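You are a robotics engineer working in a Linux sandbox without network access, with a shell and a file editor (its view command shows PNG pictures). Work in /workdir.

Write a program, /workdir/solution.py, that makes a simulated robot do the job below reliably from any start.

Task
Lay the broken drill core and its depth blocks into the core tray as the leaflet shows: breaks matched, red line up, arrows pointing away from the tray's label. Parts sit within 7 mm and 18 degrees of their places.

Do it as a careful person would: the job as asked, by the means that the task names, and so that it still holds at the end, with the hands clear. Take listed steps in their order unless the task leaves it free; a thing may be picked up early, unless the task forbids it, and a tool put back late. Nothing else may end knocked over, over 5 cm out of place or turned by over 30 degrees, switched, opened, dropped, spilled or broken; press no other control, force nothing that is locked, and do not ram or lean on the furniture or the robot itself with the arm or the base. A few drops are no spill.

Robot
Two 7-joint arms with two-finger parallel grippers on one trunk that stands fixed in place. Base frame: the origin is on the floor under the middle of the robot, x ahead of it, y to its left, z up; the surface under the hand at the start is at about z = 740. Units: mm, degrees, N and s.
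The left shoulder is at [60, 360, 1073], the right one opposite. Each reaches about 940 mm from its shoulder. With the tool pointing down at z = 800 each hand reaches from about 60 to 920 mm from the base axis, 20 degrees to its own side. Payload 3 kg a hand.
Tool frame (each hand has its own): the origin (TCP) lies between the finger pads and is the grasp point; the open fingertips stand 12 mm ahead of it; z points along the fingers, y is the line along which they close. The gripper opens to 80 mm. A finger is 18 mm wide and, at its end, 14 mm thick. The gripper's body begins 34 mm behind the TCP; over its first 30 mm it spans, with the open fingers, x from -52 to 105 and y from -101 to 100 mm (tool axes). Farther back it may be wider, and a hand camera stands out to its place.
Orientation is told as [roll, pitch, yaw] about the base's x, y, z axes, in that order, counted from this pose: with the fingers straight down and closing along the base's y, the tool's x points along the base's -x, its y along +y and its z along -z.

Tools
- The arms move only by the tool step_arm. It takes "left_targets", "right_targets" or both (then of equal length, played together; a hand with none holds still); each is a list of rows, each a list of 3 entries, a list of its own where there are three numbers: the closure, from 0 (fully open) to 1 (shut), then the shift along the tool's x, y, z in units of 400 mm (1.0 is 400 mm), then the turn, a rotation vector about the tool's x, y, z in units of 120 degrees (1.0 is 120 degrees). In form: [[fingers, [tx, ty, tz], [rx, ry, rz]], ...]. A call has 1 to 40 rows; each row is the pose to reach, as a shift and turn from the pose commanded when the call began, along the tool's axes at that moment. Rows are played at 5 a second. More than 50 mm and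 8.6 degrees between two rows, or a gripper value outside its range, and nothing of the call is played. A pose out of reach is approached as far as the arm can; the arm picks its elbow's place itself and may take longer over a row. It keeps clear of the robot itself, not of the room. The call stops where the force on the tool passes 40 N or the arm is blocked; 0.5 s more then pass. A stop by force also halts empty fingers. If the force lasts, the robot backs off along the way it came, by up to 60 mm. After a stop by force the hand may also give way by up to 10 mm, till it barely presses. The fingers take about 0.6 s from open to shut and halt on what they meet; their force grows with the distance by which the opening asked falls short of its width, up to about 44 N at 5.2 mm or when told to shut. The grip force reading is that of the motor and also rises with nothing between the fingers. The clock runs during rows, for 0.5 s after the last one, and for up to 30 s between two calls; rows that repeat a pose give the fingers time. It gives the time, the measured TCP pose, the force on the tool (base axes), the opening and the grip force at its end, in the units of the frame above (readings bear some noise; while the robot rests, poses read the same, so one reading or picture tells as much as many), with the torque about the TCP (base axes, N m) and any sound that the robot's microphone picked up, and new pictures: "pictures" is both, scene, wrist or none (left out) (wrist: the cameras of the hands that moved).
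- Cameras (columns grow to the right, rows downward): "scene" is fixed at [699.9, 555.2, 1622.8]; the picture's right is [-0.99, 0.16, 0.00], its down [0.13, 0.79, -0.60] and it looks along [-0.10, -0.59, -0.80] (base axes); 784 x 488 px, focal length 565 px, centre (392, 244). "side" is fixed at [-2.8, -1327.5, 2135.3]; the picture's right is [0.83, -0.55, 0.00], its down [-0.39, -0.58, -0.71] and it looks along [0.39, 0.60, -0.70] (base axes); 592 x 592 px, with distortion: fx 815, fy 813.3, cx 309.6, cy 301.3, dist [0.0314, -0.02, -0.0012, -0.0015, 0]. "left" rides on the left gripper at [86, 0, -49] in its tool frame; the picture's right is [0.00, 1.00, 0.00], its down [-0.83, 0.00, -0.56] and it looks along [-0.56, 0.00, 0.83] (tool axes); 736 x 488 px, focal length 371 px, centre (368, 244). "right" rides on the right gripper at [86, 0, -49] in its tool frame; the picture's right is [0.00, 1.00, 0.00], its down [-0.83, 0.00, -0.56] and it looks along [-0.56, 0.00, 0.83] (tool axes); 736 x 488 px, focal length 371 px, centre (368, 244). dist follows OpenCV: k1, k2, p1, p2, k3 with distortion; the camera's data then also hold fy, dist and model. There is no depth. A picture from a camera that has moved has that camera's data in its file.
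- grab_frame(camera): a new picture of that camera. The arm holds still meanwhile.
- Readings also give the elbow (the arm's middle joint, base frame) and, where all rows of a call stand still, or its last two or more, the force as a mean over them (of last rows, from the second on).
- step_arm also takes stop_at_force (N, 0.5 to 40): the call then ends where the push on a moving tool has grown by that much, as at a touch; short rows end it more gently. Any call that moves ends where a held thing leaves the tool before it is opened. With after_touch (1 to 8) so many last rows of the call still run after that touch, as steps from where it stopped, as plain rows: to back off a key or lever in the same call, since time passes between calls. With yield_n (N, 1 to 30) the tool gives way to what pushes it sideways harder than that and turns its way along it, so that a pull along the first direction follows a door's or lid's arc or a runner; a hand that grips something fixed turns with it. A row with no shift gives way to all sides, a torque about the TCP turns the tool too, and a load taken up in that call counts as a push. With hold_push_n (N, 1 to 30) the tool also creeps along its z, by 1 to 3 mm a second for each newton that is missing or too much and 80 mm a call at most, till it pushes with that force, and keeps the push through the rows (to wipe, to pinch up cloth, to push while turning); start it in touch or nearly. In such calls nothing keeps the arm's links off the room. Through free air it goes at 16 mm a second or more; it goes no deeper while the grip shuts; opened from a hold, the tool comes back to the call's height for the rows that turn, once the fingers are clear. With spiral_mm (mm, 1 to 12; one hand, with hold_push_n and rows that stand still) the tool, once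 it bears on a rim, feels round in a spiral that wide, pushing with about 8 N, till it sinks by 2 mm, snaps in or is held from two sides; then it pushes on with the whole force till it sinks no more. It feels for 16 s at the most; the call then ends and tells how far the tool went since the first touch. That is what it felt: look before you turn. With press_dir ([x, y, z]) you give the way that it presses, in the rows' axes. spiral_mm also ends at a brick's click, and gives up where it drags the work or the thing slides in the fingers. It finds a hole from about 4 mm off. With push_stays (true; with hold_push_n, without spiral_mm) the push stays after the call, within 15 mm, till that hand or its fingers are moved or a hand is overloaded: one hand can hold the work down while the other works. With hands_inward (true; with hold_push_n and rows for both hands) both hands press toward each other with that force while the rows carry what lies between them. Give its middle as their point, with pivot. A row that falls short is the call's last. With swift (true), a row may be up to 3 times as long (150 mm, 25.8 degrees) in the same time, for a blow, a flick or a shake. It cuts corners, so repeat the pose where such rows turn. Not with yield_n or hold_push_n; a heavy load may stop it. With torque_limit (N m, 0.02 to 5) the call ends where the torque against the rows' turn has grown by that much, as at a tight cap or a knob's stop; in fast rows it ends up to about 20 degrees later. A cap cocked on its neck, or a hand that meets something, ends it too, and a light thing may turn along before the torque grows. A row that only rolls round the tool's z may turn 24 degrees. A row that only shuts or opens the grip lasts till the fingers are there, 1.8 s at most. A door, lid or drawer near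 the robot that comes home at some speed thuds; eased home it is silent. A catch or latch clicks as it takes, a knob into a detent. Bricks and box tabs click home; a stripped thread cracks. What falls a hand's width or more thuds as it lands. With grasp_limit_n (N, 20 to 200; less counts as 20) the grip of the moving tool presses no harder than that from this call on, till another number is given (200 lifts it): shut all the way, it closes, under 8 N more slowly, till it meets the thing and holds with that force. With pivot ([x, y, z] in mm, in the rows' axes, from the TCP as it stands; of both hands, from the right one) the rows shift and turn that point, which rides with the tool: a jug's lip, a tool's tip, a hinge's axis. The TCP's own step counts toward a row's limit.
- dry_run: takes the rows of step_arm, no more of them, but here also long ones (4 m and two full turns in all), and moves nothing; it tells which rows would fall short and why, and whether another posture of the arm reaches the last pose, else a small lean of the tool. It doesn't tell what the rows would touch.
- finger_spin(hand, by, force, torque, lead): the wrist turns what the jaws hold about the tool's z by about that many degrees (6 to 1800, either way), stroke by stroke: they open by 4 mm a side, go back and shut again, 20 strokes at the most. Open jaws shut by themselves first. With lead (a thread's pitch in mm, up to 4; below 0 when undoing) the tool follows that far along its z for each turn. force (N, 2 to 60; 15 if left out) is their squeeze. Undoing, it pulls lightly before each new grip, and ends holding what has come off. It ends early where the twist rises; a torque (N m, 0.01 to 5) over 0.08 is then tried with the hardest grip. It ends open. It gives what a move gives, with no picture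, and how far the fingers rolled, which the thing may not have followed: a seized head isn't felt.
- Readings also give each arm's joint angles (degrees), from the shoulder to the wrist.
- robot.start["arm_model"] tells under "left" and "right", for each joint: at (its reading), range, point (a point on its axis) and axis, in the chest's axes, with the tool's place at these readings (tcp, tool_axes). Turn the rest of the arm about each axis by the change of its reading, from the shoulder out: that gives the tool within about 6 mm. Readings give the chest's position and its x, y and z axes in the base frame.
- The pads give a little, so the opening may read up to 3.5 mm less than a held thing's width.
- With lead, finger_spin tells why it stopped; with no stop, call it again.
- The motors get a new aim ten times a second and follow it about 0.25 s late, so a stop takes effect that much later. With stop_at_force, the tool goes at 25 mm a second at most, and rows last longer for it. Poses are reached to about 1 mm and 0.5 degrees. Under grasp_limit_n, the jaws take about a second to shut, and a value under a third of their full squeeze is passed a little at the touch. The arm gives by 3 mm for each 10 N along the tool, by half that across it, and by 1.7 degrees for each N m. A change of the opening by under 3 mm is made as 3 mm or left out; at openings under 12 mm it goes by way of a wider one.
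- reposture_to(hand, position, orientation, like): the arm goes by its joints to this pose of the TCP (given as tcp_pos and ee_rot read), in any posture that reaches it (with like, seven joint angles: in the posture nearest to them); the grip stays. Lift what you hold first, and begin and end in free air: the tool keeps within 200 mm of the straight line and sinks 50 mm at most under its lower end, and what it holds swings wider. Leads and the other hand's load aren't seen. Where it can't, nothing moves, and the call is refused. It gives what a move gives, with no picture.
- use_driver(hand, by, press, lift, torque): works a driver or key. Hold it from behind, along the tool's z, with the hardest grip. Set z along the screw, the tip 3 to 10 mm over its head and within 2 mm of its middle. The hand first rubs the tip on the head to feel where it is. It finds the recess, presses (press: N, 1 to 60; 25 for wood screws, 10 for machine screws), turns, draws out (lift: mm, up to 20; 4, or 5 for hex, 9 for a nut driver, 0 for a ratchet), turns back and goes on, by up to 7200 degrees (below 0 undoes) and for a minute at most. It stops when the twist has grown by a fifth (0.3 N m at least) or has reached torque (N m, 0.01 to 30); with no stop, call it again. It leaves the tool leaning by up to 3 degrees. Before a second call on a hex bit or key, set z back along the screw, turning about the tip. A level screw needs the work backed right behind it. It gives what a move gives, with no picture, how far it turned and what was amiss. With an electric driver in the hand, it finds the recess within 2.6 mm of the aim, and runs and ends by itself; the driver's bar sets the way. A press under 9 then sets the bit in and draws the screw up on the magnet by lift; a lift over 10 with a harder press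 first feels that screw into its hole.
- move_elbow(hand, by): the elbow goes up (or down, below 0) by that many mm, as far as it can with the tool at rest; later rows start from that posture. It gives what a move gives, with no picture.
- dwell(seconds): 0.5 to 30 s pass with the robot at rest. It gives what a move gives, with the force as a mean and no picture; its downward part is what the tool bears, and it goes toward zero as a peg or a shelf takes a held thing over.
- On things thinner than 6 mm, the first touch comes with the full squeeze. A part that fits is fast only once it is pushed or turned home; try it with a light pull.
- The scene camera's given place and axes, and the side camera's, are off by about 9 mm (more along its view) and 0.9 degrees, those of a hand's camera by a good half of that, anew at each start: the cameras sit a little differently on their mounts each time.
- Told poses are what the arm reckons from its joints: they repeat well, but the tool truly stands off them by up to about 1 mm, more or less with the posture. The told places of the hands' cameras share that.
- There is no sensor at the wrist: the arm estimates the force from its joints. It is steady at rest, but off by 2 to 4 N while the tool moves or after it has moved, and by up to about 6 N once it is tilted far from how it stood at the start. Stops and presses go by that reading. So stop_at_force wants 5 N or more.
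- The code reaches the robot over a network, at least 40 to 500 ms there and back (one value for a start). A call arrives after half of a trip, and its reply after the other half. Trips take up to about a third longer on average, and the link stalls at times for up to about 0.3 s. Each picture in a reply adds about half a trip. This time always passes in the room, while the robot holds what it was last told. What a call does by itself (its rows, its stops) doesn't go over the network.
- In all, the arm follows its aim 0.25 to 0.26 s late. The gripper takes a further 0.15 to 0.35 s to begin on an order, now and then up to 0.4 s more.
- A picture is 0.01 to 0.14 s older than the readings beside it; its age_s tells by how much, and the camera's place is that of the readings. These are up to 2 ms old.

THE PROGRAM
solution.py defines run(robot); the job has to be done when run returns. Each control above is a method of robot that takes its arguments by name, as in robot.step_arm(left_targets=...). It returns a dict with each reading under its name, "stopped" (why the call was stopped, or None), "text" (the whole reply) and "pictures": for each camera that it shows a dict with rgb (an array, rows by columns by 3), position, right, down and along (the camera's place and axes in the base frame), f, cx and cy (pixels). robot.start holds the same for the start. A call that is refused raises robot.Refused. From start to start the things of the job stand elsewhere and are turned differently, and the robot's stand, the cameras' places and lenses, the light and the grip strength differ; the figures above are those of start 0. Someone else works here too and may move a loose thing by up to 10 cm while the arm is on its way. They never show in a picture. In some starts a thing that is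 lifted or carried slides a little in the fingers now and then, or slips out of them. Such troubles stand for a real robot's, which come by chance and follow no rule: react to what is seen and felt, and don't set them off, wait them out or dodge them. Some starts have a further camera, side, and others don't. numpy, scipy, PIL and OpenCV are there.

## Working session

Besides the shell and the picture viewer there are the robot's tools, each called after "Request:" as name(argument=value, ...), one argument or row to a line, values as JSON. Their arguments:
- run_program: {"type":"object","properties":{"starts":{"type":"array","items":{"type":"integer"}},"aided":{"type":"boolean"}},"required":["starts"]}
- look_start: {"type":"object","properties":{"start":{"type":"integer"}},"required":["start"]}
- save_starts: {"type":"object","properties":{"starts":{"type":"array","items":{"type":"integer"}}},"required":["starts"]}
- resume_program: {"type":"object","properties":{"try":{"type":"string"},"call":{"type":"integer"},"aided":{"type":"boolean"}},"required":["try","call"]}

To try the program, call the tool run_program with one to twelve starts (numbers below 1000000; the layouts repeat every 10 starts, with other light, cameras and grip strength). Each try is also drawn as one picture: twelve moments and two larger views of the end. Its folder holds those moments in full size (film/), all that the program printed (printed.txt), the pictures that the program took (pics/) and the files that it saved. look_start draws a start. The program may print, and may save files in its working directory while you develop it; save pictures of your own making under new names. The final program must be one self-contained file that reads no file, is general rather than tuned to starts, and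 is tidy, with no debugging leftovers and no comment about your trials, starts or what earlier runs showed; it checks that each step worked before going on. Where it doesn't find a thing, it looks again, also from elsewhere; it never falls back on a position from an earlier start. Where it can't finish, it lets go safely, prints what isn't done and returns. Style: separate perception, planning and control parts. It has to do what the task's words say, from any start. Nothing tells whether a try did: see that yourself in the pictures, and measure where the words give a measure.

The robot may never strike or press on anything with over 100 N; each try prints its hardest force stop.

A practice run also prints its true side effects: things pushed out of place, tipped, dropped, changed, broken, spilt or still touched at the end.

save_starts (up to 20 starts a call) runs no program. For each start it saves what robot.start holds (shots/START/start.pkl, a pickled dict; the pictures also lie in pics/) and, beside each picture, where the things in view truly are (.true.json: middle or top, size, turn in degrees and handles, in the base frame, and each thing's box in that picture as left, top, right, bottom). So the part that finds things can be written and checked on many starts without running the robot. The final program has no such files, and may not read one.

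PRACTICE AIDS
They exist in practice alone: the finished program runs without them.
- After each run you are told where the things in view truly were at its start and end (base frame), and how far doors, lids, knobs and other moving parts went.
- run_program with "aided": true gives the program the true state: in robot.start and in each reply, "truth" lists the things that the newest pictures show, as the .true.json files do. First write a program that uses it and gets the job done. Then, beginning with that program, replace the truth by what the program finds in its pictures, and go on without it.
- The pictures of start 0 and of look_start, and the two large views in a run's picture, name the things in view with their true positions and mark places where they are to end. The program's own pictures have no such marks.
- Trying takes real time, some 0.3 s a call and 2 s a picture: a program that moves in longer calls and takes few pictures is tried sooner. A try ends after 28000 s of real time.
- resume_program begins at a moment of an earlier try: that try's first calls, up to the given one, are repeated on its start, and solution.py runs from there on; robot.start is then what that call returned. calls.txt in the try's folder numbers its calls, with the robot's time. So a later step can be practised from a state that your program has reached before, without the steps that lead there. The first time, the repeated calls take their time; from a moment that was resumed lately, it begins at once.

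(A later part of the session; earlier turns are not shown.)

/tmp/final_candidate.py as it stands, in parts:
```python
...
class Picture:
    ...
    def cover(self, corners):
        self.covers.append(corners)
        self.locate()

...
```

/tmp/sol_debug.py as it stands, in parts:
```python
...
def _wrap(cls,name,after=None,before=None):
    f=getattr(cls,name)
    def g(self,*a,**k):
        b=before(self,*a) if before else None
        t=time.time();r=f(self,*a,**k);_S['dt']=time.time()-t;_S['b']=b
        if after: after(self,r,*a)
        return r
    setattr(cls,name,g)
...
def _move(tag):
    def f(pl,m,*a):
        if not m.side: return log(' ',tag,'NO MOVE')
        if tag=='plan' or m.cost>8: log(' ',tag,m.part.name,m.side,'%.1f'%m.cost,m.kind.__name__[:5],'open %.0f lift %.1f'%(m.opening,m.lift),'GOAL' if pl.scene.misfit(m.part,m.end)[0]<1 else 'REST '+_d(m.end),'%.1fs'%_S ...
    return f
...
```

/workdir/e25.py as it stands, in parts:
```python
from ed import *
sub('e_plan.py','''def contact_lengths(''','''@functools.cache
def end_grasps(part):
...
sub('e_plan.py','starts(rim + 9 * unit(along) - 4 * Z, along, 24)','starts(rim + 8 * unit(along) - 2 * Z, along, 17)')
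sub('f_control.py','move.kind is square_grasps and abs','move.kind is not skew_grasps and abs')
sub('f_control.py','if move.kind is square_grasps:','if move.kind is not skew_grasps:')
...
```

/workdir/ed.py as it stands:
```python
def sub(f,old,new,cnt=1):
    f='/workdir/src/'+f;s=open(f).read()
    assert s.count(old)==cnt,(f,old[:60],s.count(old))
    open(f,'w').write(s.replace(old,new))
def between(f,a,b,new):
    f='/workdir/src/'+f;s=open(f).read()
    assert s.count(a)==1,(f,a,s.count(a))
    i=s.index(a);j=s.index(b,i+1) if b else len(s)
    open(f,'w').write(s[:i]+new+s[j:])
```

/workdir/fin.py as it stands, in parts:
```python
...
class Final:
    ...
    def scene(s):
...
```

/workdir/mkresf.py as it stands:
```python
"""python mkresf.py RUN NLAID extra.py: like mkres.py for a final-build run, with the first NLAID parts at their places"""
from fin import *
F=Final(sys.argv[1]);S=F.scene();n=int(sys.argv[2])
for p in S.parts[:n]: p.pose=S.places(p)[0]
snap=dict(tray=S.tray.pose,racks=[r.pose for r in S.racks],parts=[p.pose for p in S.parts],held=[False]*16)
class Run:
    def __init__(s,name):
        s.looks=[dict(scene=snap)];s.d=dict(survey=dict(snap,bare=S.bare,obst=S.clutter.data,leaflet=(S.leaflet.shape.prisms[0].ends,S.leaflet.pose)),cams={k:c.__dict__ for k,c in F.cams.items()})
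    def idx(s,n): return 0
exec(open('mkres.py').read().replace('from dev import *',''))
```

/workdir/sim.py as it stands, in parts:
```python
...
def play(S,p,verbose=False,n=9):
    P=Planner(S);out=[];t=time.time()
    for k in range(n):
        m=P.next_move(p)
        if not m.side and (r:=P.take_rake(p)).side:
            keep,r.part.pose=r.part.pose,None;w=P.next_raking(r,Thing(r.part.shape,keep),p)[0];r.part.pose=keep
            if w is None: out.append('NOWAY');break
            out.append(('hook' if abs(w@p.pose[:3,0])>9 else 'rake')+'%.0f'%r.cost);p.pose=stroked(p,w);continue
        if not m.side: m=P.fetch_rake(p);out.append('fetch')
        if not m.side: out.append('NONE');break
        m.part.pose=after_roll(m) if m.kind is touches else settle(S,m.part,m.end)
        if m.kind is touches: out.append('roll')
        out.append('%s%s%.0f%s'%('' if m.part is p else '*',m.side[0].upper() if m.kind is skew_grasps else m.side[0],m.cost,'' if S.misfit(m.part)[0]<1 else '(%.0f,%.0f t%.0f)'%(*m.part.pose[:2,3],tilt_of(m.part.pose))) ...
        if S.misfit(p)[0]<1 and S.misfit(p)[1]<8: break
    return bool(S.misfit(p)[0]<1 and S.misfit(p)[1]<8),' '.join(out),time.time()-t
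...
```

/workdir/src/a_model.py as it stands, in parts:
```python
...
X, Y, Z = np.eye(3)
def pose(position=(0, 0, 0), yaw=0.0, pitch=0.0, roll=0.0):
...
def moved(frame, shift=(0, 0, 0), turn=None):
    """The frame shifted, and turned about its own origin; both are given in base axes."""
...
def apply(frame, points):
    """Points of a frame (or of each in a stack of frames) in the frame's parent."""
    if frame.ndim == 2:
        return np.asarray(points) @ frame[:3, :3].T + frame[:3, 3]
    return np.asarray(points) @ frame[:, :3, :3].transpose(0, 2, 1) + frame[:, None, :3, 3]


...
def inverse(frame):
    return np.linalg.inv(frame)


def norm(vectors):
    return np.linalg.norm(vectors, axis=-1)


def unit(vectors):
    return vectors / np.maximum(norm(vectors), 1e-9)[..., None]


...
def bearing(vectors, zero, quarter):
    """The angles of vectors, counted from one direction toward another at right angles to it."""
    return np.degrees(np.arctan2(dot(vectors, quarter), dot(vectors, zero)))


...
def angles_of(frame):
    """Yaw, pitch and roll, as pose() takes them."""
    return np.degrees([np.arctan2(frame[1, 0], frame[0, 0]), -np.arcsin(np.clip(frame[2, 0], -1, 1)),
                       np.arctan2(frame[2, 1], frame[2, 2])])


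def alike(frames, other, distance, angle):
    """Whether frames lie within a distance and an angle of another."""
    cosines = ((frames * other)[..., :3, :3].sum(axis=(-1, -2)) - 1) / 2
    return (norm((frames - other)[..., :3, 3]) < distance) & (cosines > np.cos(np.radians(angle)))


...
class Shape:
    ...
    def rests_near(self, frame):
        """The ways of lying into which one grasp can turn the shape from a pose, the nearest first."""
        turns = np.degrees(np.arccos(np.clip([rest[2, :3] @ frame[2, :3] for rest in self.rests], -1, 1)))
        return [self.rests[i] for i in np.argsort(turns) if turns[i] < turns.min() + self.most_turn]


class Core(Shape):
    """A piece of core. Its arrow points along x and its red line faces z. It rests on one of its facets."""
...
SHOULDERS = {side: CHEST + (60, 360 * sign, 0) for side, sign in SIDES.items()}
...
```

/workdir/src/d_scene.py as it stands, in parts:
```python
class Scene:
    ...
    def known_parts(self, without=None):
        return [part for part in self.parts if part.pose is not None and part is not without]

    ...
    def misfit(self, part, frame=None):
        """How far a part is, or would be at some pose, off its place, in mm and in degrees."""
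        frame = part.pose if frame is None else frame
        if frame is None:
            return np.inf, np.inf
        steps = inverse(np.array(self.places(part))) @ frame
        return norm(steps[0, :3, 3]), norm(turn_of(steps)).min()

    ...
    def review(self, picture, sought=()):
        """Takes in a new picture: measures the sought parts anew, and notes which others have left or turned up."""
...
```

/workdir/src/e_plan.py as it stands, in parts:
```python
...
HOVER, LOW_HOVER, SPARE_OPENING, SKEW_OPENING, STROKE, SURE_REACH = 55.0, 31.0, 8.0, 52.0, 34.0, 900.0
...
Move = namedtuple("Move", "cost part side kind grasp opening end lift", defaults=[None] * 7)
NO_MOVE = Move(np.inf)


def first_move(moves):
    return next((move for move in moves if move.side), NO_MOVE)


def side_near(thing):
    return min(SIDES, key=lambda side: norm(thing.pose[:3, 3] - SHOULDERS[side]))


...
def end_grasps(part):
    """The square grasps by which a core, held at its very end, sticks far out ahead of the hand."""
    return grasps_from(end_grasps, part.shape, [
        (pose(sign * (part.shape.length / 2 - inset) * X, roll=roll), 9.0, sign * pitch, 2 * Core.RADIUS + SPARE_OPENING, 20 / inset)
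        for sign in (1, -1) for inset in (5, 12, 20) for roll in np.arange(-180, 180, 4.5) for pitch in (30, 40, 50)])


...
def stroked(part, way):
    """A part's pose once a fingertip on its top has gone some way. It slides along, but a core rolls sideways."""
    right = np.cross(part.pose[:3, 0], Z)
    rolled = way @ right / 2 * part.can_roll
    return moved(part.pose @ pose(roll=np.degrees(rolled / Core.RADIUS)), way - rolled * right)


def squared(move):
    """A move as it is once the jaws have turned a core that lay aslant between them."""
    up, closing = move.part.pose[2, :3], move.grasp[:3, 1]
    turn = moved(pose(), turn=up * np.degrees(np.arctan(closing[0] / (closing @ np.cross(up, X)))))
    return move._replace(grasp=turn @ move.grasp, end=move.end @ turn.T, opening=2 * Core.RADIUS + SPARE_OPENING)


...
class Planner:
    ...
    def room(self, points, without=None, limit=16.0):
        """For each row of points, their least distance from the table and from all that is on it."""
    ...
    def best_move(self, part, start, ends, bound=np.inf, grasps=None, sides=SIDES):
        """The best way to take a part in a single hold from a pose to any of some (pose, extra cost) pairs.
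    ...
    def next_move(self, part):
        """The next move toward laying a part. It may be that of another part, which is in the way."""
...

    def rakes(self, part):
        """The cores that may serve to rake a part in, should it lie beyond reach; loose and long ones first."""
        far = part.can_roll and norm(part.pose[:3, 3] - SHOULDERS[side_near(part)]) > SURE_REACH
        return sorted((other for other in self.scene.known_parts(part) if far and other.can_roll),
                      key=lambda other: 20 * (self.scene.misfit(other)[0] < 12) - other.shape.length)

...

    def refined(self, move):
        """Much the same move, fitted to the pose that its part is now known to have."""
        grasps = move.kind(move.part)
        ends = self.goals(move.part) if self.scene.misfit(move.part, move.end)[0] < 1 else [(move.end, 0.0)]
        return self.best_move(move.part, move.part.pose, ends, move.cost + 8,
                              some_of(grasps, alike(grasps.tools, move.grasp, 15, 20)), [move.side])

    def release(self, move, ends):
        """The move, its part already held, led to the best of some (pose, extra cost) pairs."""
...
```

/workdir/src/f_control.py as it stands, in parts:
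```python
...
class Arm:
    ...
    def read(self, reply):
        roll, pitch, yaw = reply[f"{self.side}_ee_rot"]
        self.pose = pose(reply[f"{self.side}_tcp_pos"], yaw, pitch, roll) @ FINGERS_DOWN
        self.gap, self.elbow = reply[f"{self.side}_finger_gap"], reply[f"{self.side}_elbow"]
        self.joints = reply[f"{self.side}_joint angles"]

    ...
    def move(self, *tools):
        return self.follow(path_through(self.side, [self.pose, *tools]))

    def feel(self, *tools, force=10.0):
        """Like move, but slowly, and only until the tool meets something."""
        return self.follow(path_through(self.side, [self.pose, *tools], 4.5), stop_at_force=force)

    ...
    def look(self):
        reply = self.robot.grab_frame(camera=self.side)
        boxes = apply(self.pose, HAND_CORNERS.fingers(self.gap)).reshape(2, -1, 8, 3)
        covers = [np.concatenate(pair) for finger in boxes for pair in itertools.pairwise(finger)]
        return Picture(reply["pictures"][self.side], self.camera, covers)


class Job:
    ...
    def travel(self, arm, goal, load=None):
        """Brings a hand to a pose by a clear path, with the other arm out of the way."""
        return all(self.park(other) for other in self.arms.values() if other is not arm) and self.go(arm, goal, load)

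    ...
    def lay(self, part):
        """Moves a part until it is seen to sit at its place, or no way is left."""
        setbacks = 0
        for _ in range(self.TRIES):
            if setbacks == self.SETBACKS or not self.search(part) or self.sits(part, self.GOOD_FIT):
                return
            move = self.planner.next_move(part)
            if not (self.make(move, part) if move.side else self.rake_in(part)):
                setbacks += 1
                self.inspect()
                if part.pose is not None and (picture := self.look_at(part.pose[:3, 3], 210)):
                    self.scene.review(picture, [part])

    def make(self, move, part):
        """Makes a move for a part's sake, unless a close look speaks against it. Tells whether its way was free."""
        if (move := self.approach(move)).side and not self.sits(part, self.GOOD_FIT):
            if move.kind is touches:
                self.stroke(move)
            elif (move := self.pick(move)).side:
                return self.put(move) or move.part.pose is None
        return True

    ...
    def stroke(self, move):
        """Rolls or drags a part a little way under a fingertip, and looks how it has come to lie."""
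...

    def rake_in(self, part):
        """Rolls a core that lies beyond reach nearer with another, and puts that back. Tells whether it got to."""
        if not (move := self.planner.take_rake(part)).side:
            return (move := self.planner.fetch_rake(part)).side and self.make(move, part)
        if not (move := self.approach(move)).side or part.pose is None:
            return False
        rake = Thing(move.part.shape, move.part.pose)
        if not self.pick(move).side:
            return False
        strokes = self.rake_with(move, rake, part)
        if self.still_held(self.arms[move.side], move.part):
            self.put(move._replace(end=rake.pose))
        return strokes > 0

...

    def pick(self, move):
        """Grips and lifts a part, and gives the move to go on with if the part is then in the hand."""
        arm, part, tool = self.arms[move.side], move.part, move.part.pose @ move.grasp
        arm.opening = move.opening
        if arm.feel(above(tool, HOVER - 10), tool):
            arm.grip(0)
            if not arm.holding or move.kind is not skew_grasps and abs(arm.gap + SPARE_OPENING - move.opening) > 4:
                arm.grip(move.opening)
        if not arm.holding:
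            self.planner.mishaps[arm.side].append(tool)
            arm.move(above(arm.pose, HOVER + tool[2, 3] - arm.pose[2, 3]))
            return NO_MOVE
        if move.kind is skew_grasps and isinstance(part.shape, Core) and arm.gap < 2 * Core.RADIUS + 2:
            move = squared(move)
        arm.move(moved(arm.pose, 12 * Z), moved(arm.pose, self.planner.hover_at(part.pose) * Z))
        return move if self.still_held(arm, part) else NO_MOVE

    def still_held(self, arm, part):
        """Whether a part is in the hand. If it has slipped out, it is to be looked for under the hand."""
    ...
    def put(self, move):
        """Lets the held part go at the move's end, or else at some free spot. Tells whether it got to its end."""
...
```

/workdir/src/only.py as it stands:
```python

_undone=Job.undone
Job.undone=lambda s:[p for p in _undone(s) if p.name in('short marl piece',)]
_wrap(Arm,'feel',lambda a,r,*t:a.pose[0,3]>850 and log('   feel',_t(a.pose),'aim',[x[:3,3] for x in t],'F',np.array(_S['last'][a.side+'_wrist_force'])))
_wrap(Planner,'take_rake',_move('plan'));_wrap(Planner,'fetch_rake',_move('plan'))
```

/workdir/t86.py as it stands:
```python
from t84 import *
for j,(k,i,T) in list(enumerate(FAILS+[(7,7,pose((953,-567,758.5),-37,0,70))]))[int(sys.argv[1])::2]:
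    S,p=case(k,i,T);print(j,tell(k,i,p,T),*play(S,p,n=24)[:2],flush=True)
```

View /workdir/v/a.png

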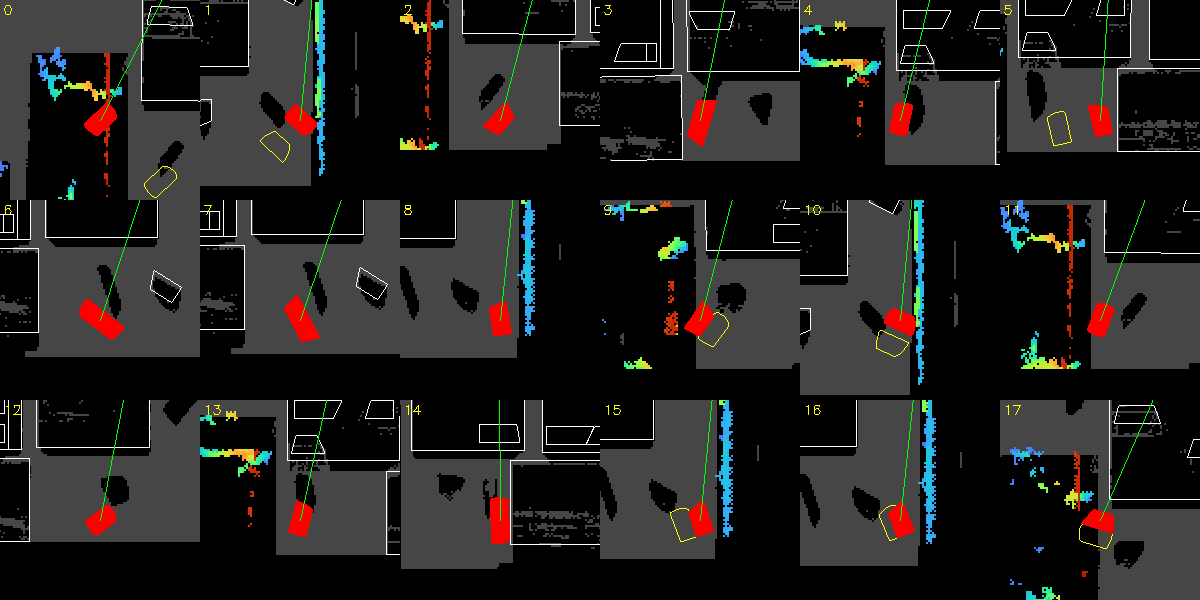

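```bash
cd /workdir && cat > e26.py <<'EOF'
from ed import *
between('e_plan.py','    def rakes(self, part):','    def refined','''    def rakings(self, part):
        """How a held core can bring a far one nearer, the straighter way first: by rolling it, or by its far rim."""
        top = part.pose[:3, 3] + Core.RADIUS * Z
        outward = unit((top - SHOULDERS[side_near(part)]) * (1, 1, 0))
        along = part.pose[:3, 0] * (part.pose[:3, 0] @ outward)
        across, back = STROKE * unit(along - outward), -STROKE * unit(along)
        rim = max(apply(part.pose, part.shape.corners), key=(Z + 0.3 * unit(along)).dot)
        rakings = [Raking(across, top - along * (part.shape.length / 2 - 13) - across / 4, outward, 14),
                   Raking(back, rim - back / 4 - 2 * Z, along, 17)]
        return [raking for raking in sorted(rakings, key=lambda raking: raking.way @ outward)
                if raking.way @ outward < -STROKE / 10
                and self.room(apply(stroked(part, 1.5 * raking.way)[None], part.shape.skin) + 4 * Z, part) > 2]

    def rake_move(self, part):
        """For a core beyond reach, the move that holds another out to it as a rake, or sets that down ready for it."""
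        def hold_out(raking, rake, frame):
            starts = rake_starts(raking, rake.shape, frame)
            return self.best_move(rake, frame, starts, np.inf, end_grasps(rake), [side_near(part)])

        def moves():
            for raking in self.rakings(part):
                yield from (hold_out(raking, rake, rake.pose) for rake in rakes)
                for rake in rakes:
                    rests = self.rests(rake, rake.shape.rests_near(rake.pose)[:1], False)[:12]
                    yield self.best_move(rake, rake.pose, [pair for pair in rests if hold_out(raking, rake, pair[0]).side])

        if not part.can_roll or norm(part.pose[:3, 3] - SHOULDERS[side_near(part)]) < SURE_REACH:
            return NO_MOVE
        rakes = sorted((other for other in self.scene.known_parts(part) if other.can_roll),
                       key=lambda other: 20 * (self.scene.misfit(other)[0] < 12) - other.shape.length)
        return first_move(moves())

    def next_raking(self, move, part):
        """The way of the held rake's next stroke, and the tool's pose at its start; None for both if there is none."""
        for raking in self.rakings(part):
            if (ready := self.release(move, rake_starts(raking, move.part.shape, move.end))).cost < 60:
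                return raking.way, ready.end @ move.grasp
        return None, None

''')
sub('e_plan.py','''def squared(move):''','''def rake_starts(raking, core, frame):
    """The (pose, cost) pairs in which a core, rolled as it is in some frame, can start a raking."""
    starts = []
    for turn, (yaw, pitch) in itertools.product((0, 20, -20), ((0, raking.slope), (180, -raking.slope))):
        start = pose(raking.spot, bearing(raking.heading, X, Y) + turn + yaw, pitch, angles_of(frame)[2])
        starts.append((moved(start, raking.spot - min(apply(start, core.corners), key=Z.dot)), abs(turn) / 10))
    return starts


def squared(move):''')
sub('e_plan.py','''NO_MOVE = Move(np.inf)
''','''NO_MOVE = Move(np.inf)

# One stroke with a held core: the way that its lowest point goes from a spot, while it slopes down toward a heading.
Raking = namedtuple("Raking", "way spot heading slope")
''')
between('f_control.py','    def rake_in(self, part):','    def pick(','''    def rake_in(self, move, part):
        """Takes a core up as a rake, brings a part nearer with it and puts it back. Tells whether the part came."""
        rest, before = move.part.pose, part.pose
        if before is None or not self.pick(move).side:
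            return False
        self.rake_with(move, part)
        if self.still_held(self.arms[move.side], move.part):
            self.put(move._replace(end=rest))
        return part.pose is None or not alike(part.pose, before, 8, 180)

    def rake_with(self, move, part):
        """Makes a few strokes with the held rake. It tilts in the fingers, so each goes deeper."""
        arm, rake, tool = self.arms[move.side], move.part.shape, move.end @ move.grasp
        load, strokes = apply(inverse(move.grasp), rake.skin), 0
        while self.travel(arm, tool @ pose(-2 * HOVER * Z), load):
            picture = arm.look()
            picture.cover(apply(arm.pose @ inverse(move.grasp), 1.1 * rake.corners))
            self.scene.review(picture, [part])
            if strokes == 4 or not arm.holding or part.pose is None or self.planner.next_move(part).side:
                return
            way, start = self.planner.next_raking(move, part)
            if way is None or not self.travel(arm, moved(start, HOVER * Z), load):
                return
            start = moved(start, -(3 + 4 * strokes) * Z)
            arm.feel(start, moved(start, way - 4 * Z), force=20.0)
            tool, part.pose, strokes = arm.pose, stroked(part, way), strokes + 1

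''')
sub('f_control.py','''            move = self.planner.next_move(part)
            if not (self.make(move, part) if move.side else self.rake_in(part)):
''','''            move = first_move(plan(part) for plan in (self.planner.next_move, self.planner.rake_move))
            if not (move.side and self.make(move, part)):
''')
sub('f_control.py','''                self.stroke(move)
            elif (move''','''                self.stroke(move)
            elif move.kind is end_grasps:
                return self.rake_in(move, part)
            elif (move''')
import re
s=open('/workdir/sim.py').read()
a=s.index("        if not m.side and (r:=");b=s.index("        if not m.side: out.append('NONE')")
s=s[:a]+'''        if not m.side: m=P.rake_move(p)
        if m.kind is end_grasps:
            keep,m.part.pose=m.part.pose,None;w=P.next_raking(m,p)[0];m.part.pose=keep
            if w is None: out.append('NOWAY');break
            out.append(('hook' if abs(w@p.pose[:3,0])>9 else 'rake')+'%.0f'%m.cost);p.pose=stroked(p,w);continue
'''+s[b:]
open('/workdir/sim.py','w').write(s)
s=open('/workdir/src/only.py').read().replace("_wrap(Planner,'take_rake',_move('plan'));_wrap(Planner,'fetch_rake',_move('plan'))","_wrap(Planner,'rake_move',_move('plan'))")
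open('/workdir/src/only.py','w').write(s)
EOF
python e26.py; (python t86.py 0 > o1.txt & python t86.py 1 > o2.txt; wait); cat o1.txt o2.txt | sort -n | cut -c1-150;  python mkresf.py 055_start107 7 src/only.py
```

```text
0 0  7 short marl p [ 969. -640.] [-46. -72.] d1002 off29 False *r3(552,-348 t0) rake11 rake8 rake6 rake6 rake7 rake7 rake7 rake8 rake7 rake6 rake9 ra
1 0  3 short sandst [958. 236.] [ 47. 145.] d959 off55 True *r3(552,-348 t0) rake17 *r3(540,-12 t0) rake15 *r3(552,-348 t0) hook14 l53(540,-12 t36) l2
2 0  7 short marl p [ 981. -601.] [-42. 162.] d1003 off28 False NONE
3 1  2 long laterit [959. 182.] [163.   0.] d969 off6 False *l11(604,-168 t0) NONE
4 3  1 short lateri [ 950. -572.] [ 169. -109.] d968 off2 True *r4(580,180 t0) hook17 *r3(592,48 t0) roll r20(920,-549 t55) r77(584,-228 t54) roll l18
5 3  1 short lateri [ 996. -499.] [-168.  107.] d997 off21 False rake9 rake9 rake7 rake11 rake9 NONE
6 5  2 long laterit [967.  67.] [ 53. 126.] d1003 off70 True *r4(552,-272 t0) rake11 rake8 rake5 *l9(540,0 t0) roll l57(913,109 t90) roll l88(899,119 
7 5  2 long laterit [973.  56.] [ 27. 162.] d1013 off46 True *r4(552,-272 t0) rake10 rake8 rake6 rake5 *l9(540,0 t0) roll l26(912,100 t54) roll l105(9
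8 5  9 short limest [965. 271.] [ 8. 55.] d962 off14 True *r2(552,-272 t0) hook13 roll l58(898,261 t55) roll l19(900,244 t109) l89(540,-12 t72) l42(54
9 7  7 short marl p [ 963. -564.] [-35. 107.] d978 off23 False *r4(568,-200 t0) rake6 rake7 NONE
10 0  3 short sandst [938. 264.] [66. 37.] d938 off72 False NONE
11 0  7 short marl p [ 943. -685.] [-19.  90.] d992 off1 False NONE
12 3 13 short granit [998. 184.] [-54. 106.] d1005 off43 True *r3(588,-232 t0) rake14 rake10 rake8 rake6 rake5 roll l23(916,123 t71) l57(592,188 t36) 
13 3  1 short lateri [ 971. -555.] [164. -55.] d983 off4 False NONE
14 4  8 long limesto [ 943. -353.] [  1. -73.] d937 off1 False NONE
15 5  9 short limest [973. 242.] [ 19. 109.] d973 off26 True *r13(552,-272 t18) hook16 roll l22(909,220 t109) l87(540,-12 t72) l42(540,-12 t36) r7
16 5  9 short limest [956. 253.] [22. 55.] d956 off29 True *r2(552,-272 t0) hook11 l55(540,-12 t36) r8
17 5  7 short marl p [ 875. -709.] [ 72. -71.] d941 off84 False *r4(552,-272 t0) rake15 rake9 NONE
18 7  7 short marl p [ 953. -567.] [-37.  70.] d969 off24 False *r4(568,-200 t0) rake7 NONE
2176 solution.py
```

Request:
resume_program(
  try="055_start107",
  call=156,
)

```text
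start 107: the program ran to its end; ended at 614 s after 150 calls; force stops 0; side effects: none; picture: runs/058_start107/film.png
truly, at the start (base frame, mm): yellow depth block middle [552.0, -144.0, 760.0], turned 154.0 degrees; short laterite piece middle [549.0, -389.0, 758.0], turned -39.0 degrees; long laterite piece middle [548.0, 293.0, 758.0], turned -125.0 degrees; short sandstone piece middle [537.0, 156.0, 758.0], turned -127.0 degrees; long sandstone piece middle [548.0, -487.0, 758.0], turned -52.0 degrees; green depth block middle [540.0, -54.0, 760.0], turned -92.0 degrees; long marl piece middle [632.0, 221.0, 766.0], turned -90.0 degrees; short marl piece middle [877.0, -532.0, 758.0], turned -83.0 degrees; long limestone piece middle [632.0, -526.0, 766.0], turned 90.0 degrees; short limestone piece middle [858.0, 323.0, 758.0], turned 88.0 degrees; red depth block middle [564.0, 39.0, 760.0], turned 5.0 degrees; short basalt piece middle [700.0, -397.0, 766.0], turned -90.0 degrees; long basalt piece middle [700.0, 106.0, 766.0], turned -90.0 degrees; short granite piece middle [768.0, 240.0, 766.0], turned 90.0 degrees; long granite piece middle [768.0, -406.0, 766.0], turned -90.0 degrees; white depth block middle [548.0, -266.0, 760.0], turned 92.0 degrees
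truly, at the end (base frame, mm): yellow depth block middle [773.0, -17.0, 765.0], turned 91.0 degrees; short laterite piece middle [774.0, -59.0, 763.0], turned -90.0 degrees; long laterite piece middle [773.0, -129.0, 763.0], turned -90.0 degrees; short sandstone piece middle [773.0, -199.0, 763.0], turned -90.0 degrees; long sandstone piece middle [774.0, -263.0, 763.0], turned -90.0 degrees; green depth block middle [715.0, -16.0, 765.0], turned -90.0 degrees; long marl piece middle [716.0, -75.0, 763.0], turned -90.0 degrees; short marl piece middle [946.0, -579.0, 758.0], turned -37.0 degrees; long limestone piece middle [554.0, -145.0, 758.0], turned 0.0 degrees; short limestone piece middle [858.0, 323.0, 758.0], turned 88.0 degrees; red depth block middle [564.0, 39.0, 760.0], turned 5.0 degrees; short basalt piece middle [700.0, -397.0, 766.0], turned -90.0 degrees; long basalt piece middle [700.0, 106.0, 766.0], turned -90.0 degrees; short granite piece middle [768.0, 240.0, 766.0], turned 90.0 degrees; long granite piece middle [768.0, -406.0, 766.0], turned -90.0 degrees; white depth block middle [548.0, -266.0, 760.0], turned 92.0 degrees
Not done: the short marl piece is not at its place in the tray.
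```

```bash
cd /workdir && ls && wc -l src/*.py && tail -60 runs/058_start107/log.txt | cut -c1-220; cat runs/058_start107/printed.txt | tail
```

```text
base31.txt
colstat.py
colstat2.py
colstat3.py
dev.py
e.py
e1.py
e10.py
e11.py
e12.py
e13.py
e14.py
e15.py
e16.py
e17.py
e18.py
e19.py
e2.py
e20.py
e21.py
e22.py
e23.py
e24.py
e25.py
e26.py
e3.py
e4.py
e5.py
e6.py
e7.py
e8.py
e9.py
ed.py
evc.py
evm.py
fin.py
final_v1.py
fit_tray.py
fv.py
kin.py
lg.sh
lib0.py
mk.sh
mkres.py
mkresf.py
mont.py
new31.txt
o0.txt
o1.txt
o2.txt
pics
pv.py
runs
shots
sim.py
solution.py
src
src_bak1
src_bak10
src_bak2
src_bak3
src_bak4
src_bak5
src_bak6
src_bak7
src_bak8
src_bak9
start0
t1.py
t10.py
t11.py
t12.py
t13.py
t14.py
t15.py
t16.py
t17.py
t18.py
t19.py
t2.py
t20.py
t21.py
t22.py
t23.py
t24.py
t25.py
t26.py
t27.py
t28.py
t29.py
t3.py
t30.py
t31.py
t32.py
t33.py
t34.py
t35.py
t36.py
t37.py
t38.py
t39.py
t4.py
t40.py
t41.py
t42.py
t43.py
t44.py
t45.py
t46.py
t47.py
t48.py
t5.py
t50.py
t51.py
t52.py
t53.py
t54.py
t55.py
t56.py
t57.py
t58.py
t59.py
t6.py
t60.py
t61.py
t62.py
t63.py
t64.py
t65.py
t66.py
t67.py
t68.py
t69.py
t7.py
t70.py
t71.py
t72.py
t73.py
t74.py
t75.py
t76.py
t77.py
t78.py
t79.py
t8.py
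t80.py
t81.py
t82.py
t83.py
t84.py
t85.py
t86.py
t87.py
t88.py
t9.py
v
   371 src/a_model.py
   247 src/b_percept.py
    57 src/base0.py
   262 src/c_find.py
    16 src/chaos.py
    27 src/collect.py
   262 src/d_scene.py
    79 src/debug.py
    18 src/dragtest.py
   523 src/e_plan.py
   408 src/f_control.py
     3 src/laidonly.py
     5 src/only.py
    22 src/raketest.py
    12 src/redo.py
    19 src/restore.py
     9 src/surv.py
     9 src/surv3.py
    32 src/test1.py
    13 src/test2.py
    23 src/test3.py
    11 src/wtest.py
  2428 total
129   578    tray True [ 715.  -160.3  739.9][-90.1  -0.1   0. ]
129   578    measure long sandstone piece PLACE [-0.2  0.2 -0.2][-0.1  0.1 -2.6]  scores [ 8.8  8.9 11.1]
129   578    measure short sandstone piece PLACE [-0.8 -0.1 -0.1][0.  0.1 0.4]  scores [ 9.1  9.1 11.4]
131   581    tray True [ 714.3 -160.3  739.9][-90.1  -0.1   0. ]
131   581    measure long marl piece PLACE [0.2 0.2 0.2][ 0.   0.1 -1.5]  scores [10.2 10.2 12.8]
131   581    measure green depth block PLACE [-1.1 -0.   0.3][ 0.4  0.1 -0. ]  scores [ 8.7  8.7 11. ]
131   581    measure long laterite piece PLACE [0.8 0.  0. ][ 0.1  0.1 -0.7]  scores [7.6 7.7 9.6]
131   581    measure short laterite piece PLACE [-1.1  0.9  0.2][0.6 0.1 1.2]  scores [ 9.3  9.1 11.5]
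131   581    measure yellow depth block PLACE [-1.1 -0.7  0.3][-1.6  0.1 -0. ]  scores [7.8 7.9 9.9]
131   581 LAY short marl piece [ 947.4 -580.   757.9][-36.8   0.  163.6]
131   581   SEARCHED short marl piece True
131   581   plan NO MOVE
131   581   plan NO MOVE
131   581 INSPECT
133   585    tray True [ 715.  -160.3  739.9][-90.1  -0.1   0. ]
133   585    measure long sandstone piece PLACE [-0.3  0.3 -0.2][-0.   0.1 -2.5]  scores [ 8.2  8.2 10.3]
133   585    measure short sandstone piece PLACE [-0.9 -0.  -0.1][0.  0.1 0.5]  scores [ 8.5  8.7 10.9]
135   588    tray True [ 714.6 -160.4  739.9][-90.1  -0.1   0. ]
135   588    measure long marl piece PLACE [0.  0.2 0.2][ 0.   0.1 -1.4]  scores [10.5 10.5 13.1]
135   588    measure green depth block PLACE [-1.1 -0.4  0.3][ 0.5  0.1 -0. ]  scores [ 8.7  8.8 11. ]
135   588    measure long laterite piece PLACE [0.7 0.2 0. ][ 0.2  0.1 -0.4]  scores [7.4 7.4 9.3]
135   588    measure short laterite piece PLACE [-1.1  1.   0.2][0.5 0.1 1.3]  scores [ 9.1  9.1 11.5]
135   588    measure yellow depth block PLACE [-1.3 -0.6  0.3][-1.8  0.1 -0. ]  scores [ 7.9  8.  10. ]
135   588   SEARCHED short marl piece True
135   588   plan NO MOVE
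135   588   plan NO MOVE
135   588 INSPECT
137   591    tray True [ 714.9 -160.2  739.9][-90.1  -0.1   0. ]
137   591    measure long sandstone piece PLACE [-0.3  0.2 -0.2][-0.1  0.1 -2.7]  scores [ 8.6  8.6 10.8]
137   591    measure short sandstone piece PLACE [-0.9 -0.2 -0.1][ 0.1  0.1 -0.1]  scores [ 9.8  9.8 12.3]
139   594    tray True [ 714.4 -160.4  739.9][-90.1  -0.1   0. ]
139   594    measure long marl piece PLACE [0.1 0.2 0.2][-0.   0.1 -1.4]  scores [10.3 10.3 12.9]
139   594    measure green depth block PLACE [-1.1  0.1  0.3][ 0.3  0.1 -0. ]  scores [ 9.   9.  11.3]
139   594    measure long laterite piece PLACE [0.7 0.2 0. ][ 0.2  0.1 -0.3]  scores [7.3 7.4 9.3]
139   594    measure short laterite piece PLACE [-1.1  0.8  0.2][0.3 0.1 0.9]  scores [ 9.4  9.4 11.8]
139   594    measure yellow depth block PLACE [-1.1 -0.8  0.3][-1.7  0.1 -0. ]  scores [7.3 7.3 9.2]
139   594   SEARCHED short marl piece True
139   594   plan NO MOVE
139   594   plan NO MOVE
139   594 INSPECT
141   598    tray True [ 714.8 -160.3  739.9][-90.1  -0.1   0. ]
141   598    measure long sandstone piece PLACE [-0.2  0.2 -0.2][-0.   0.1 -2.4]  scores [ 8.9  9.  11.2]
141   598    measure short sandstone piece PLACE [-0.8 -0.3 -0.1][0.1 0.1 0. ]  scores [ 9.9  9.9 12.4]
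143   600    tray True [ 714.6 -160.3  739.9][-90.1  -0.1   0. ]
143   600    measure long marl piece PLACE [0.2 0.1 0.2][ 0.   0.1 -1.4]  scores [10.3 10.3 12.9]
143   600    measure green depth block PLACE [-1.1  0.   0.3][ 0.3  0.1 -0. ]  scores [ 8.9  8.9 11.2]
143   600    measure long laterite piece PLACE [ 0.7 -0.2  0. ][ 0.   0.1 -1.4]  scores [ 8.2  8.  10.1]
143   600    measure short laterite piece PLACE [-1.   1.   0.2][0.3 0.1 1.3]  scores [ 9.   9.  11.2]
143   600    measure yellow depth block PLACE [-1.1 -0.8  0.3][-1.7  0.1 -0. ]  scores [7.7 7.6 9.6]
143   600 INSPECT
145   604    tray True [ 714.9 -160.4  739.9][-90.1  -0.1   0. ]
145   604    measure long sandstone piece PLACE [-0.2  0.3 -0.2][-0.   0.1 -2.5]  scores [ 8.4  8.3 10.4]
145   604    measure short sandstone piece PLACE [-0.8 -0.2 -0.1][-0.1  0.1  0.2]  scores [ 9.8  9.8 12.2]
147   606    tray True [ 714.3 -160.4  739.9][-90.1  -0.1   0. ]
147   606    measure long marl piece PLACE [0.1 0.1 0.2][-0.   0.1 -1.5]  scores [10.2 10.3 12.9]
147   606    measure green depth block PLACE [-1.1  0.   0.3][ 0.3  0.1 -0. ]  scores [ 9.6  9.6 12. ]
147   606    measure long laterite piece PLACE [0.7 0.  0. ][ 0.2  0.1 -0.8]  scores [7.8 7.8 9.8]
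147   606    measure short laterite piece PLACE [-1.1  0.9  0.2][0.4 0.1 1.2]  scores [ 8.9  8.9 11.2]
147   606    measure yellow depth block PLACE [-1.  -0.9  0.3][-1.2  0.1 -0. ]  scores [8.1 7.8 9.8]
150   614 END real 419s cpu 48s 261 MB worst seen [625.8 179.9] max q5 41.7
Not done: the short marl piece is not at its place in the tray.
```

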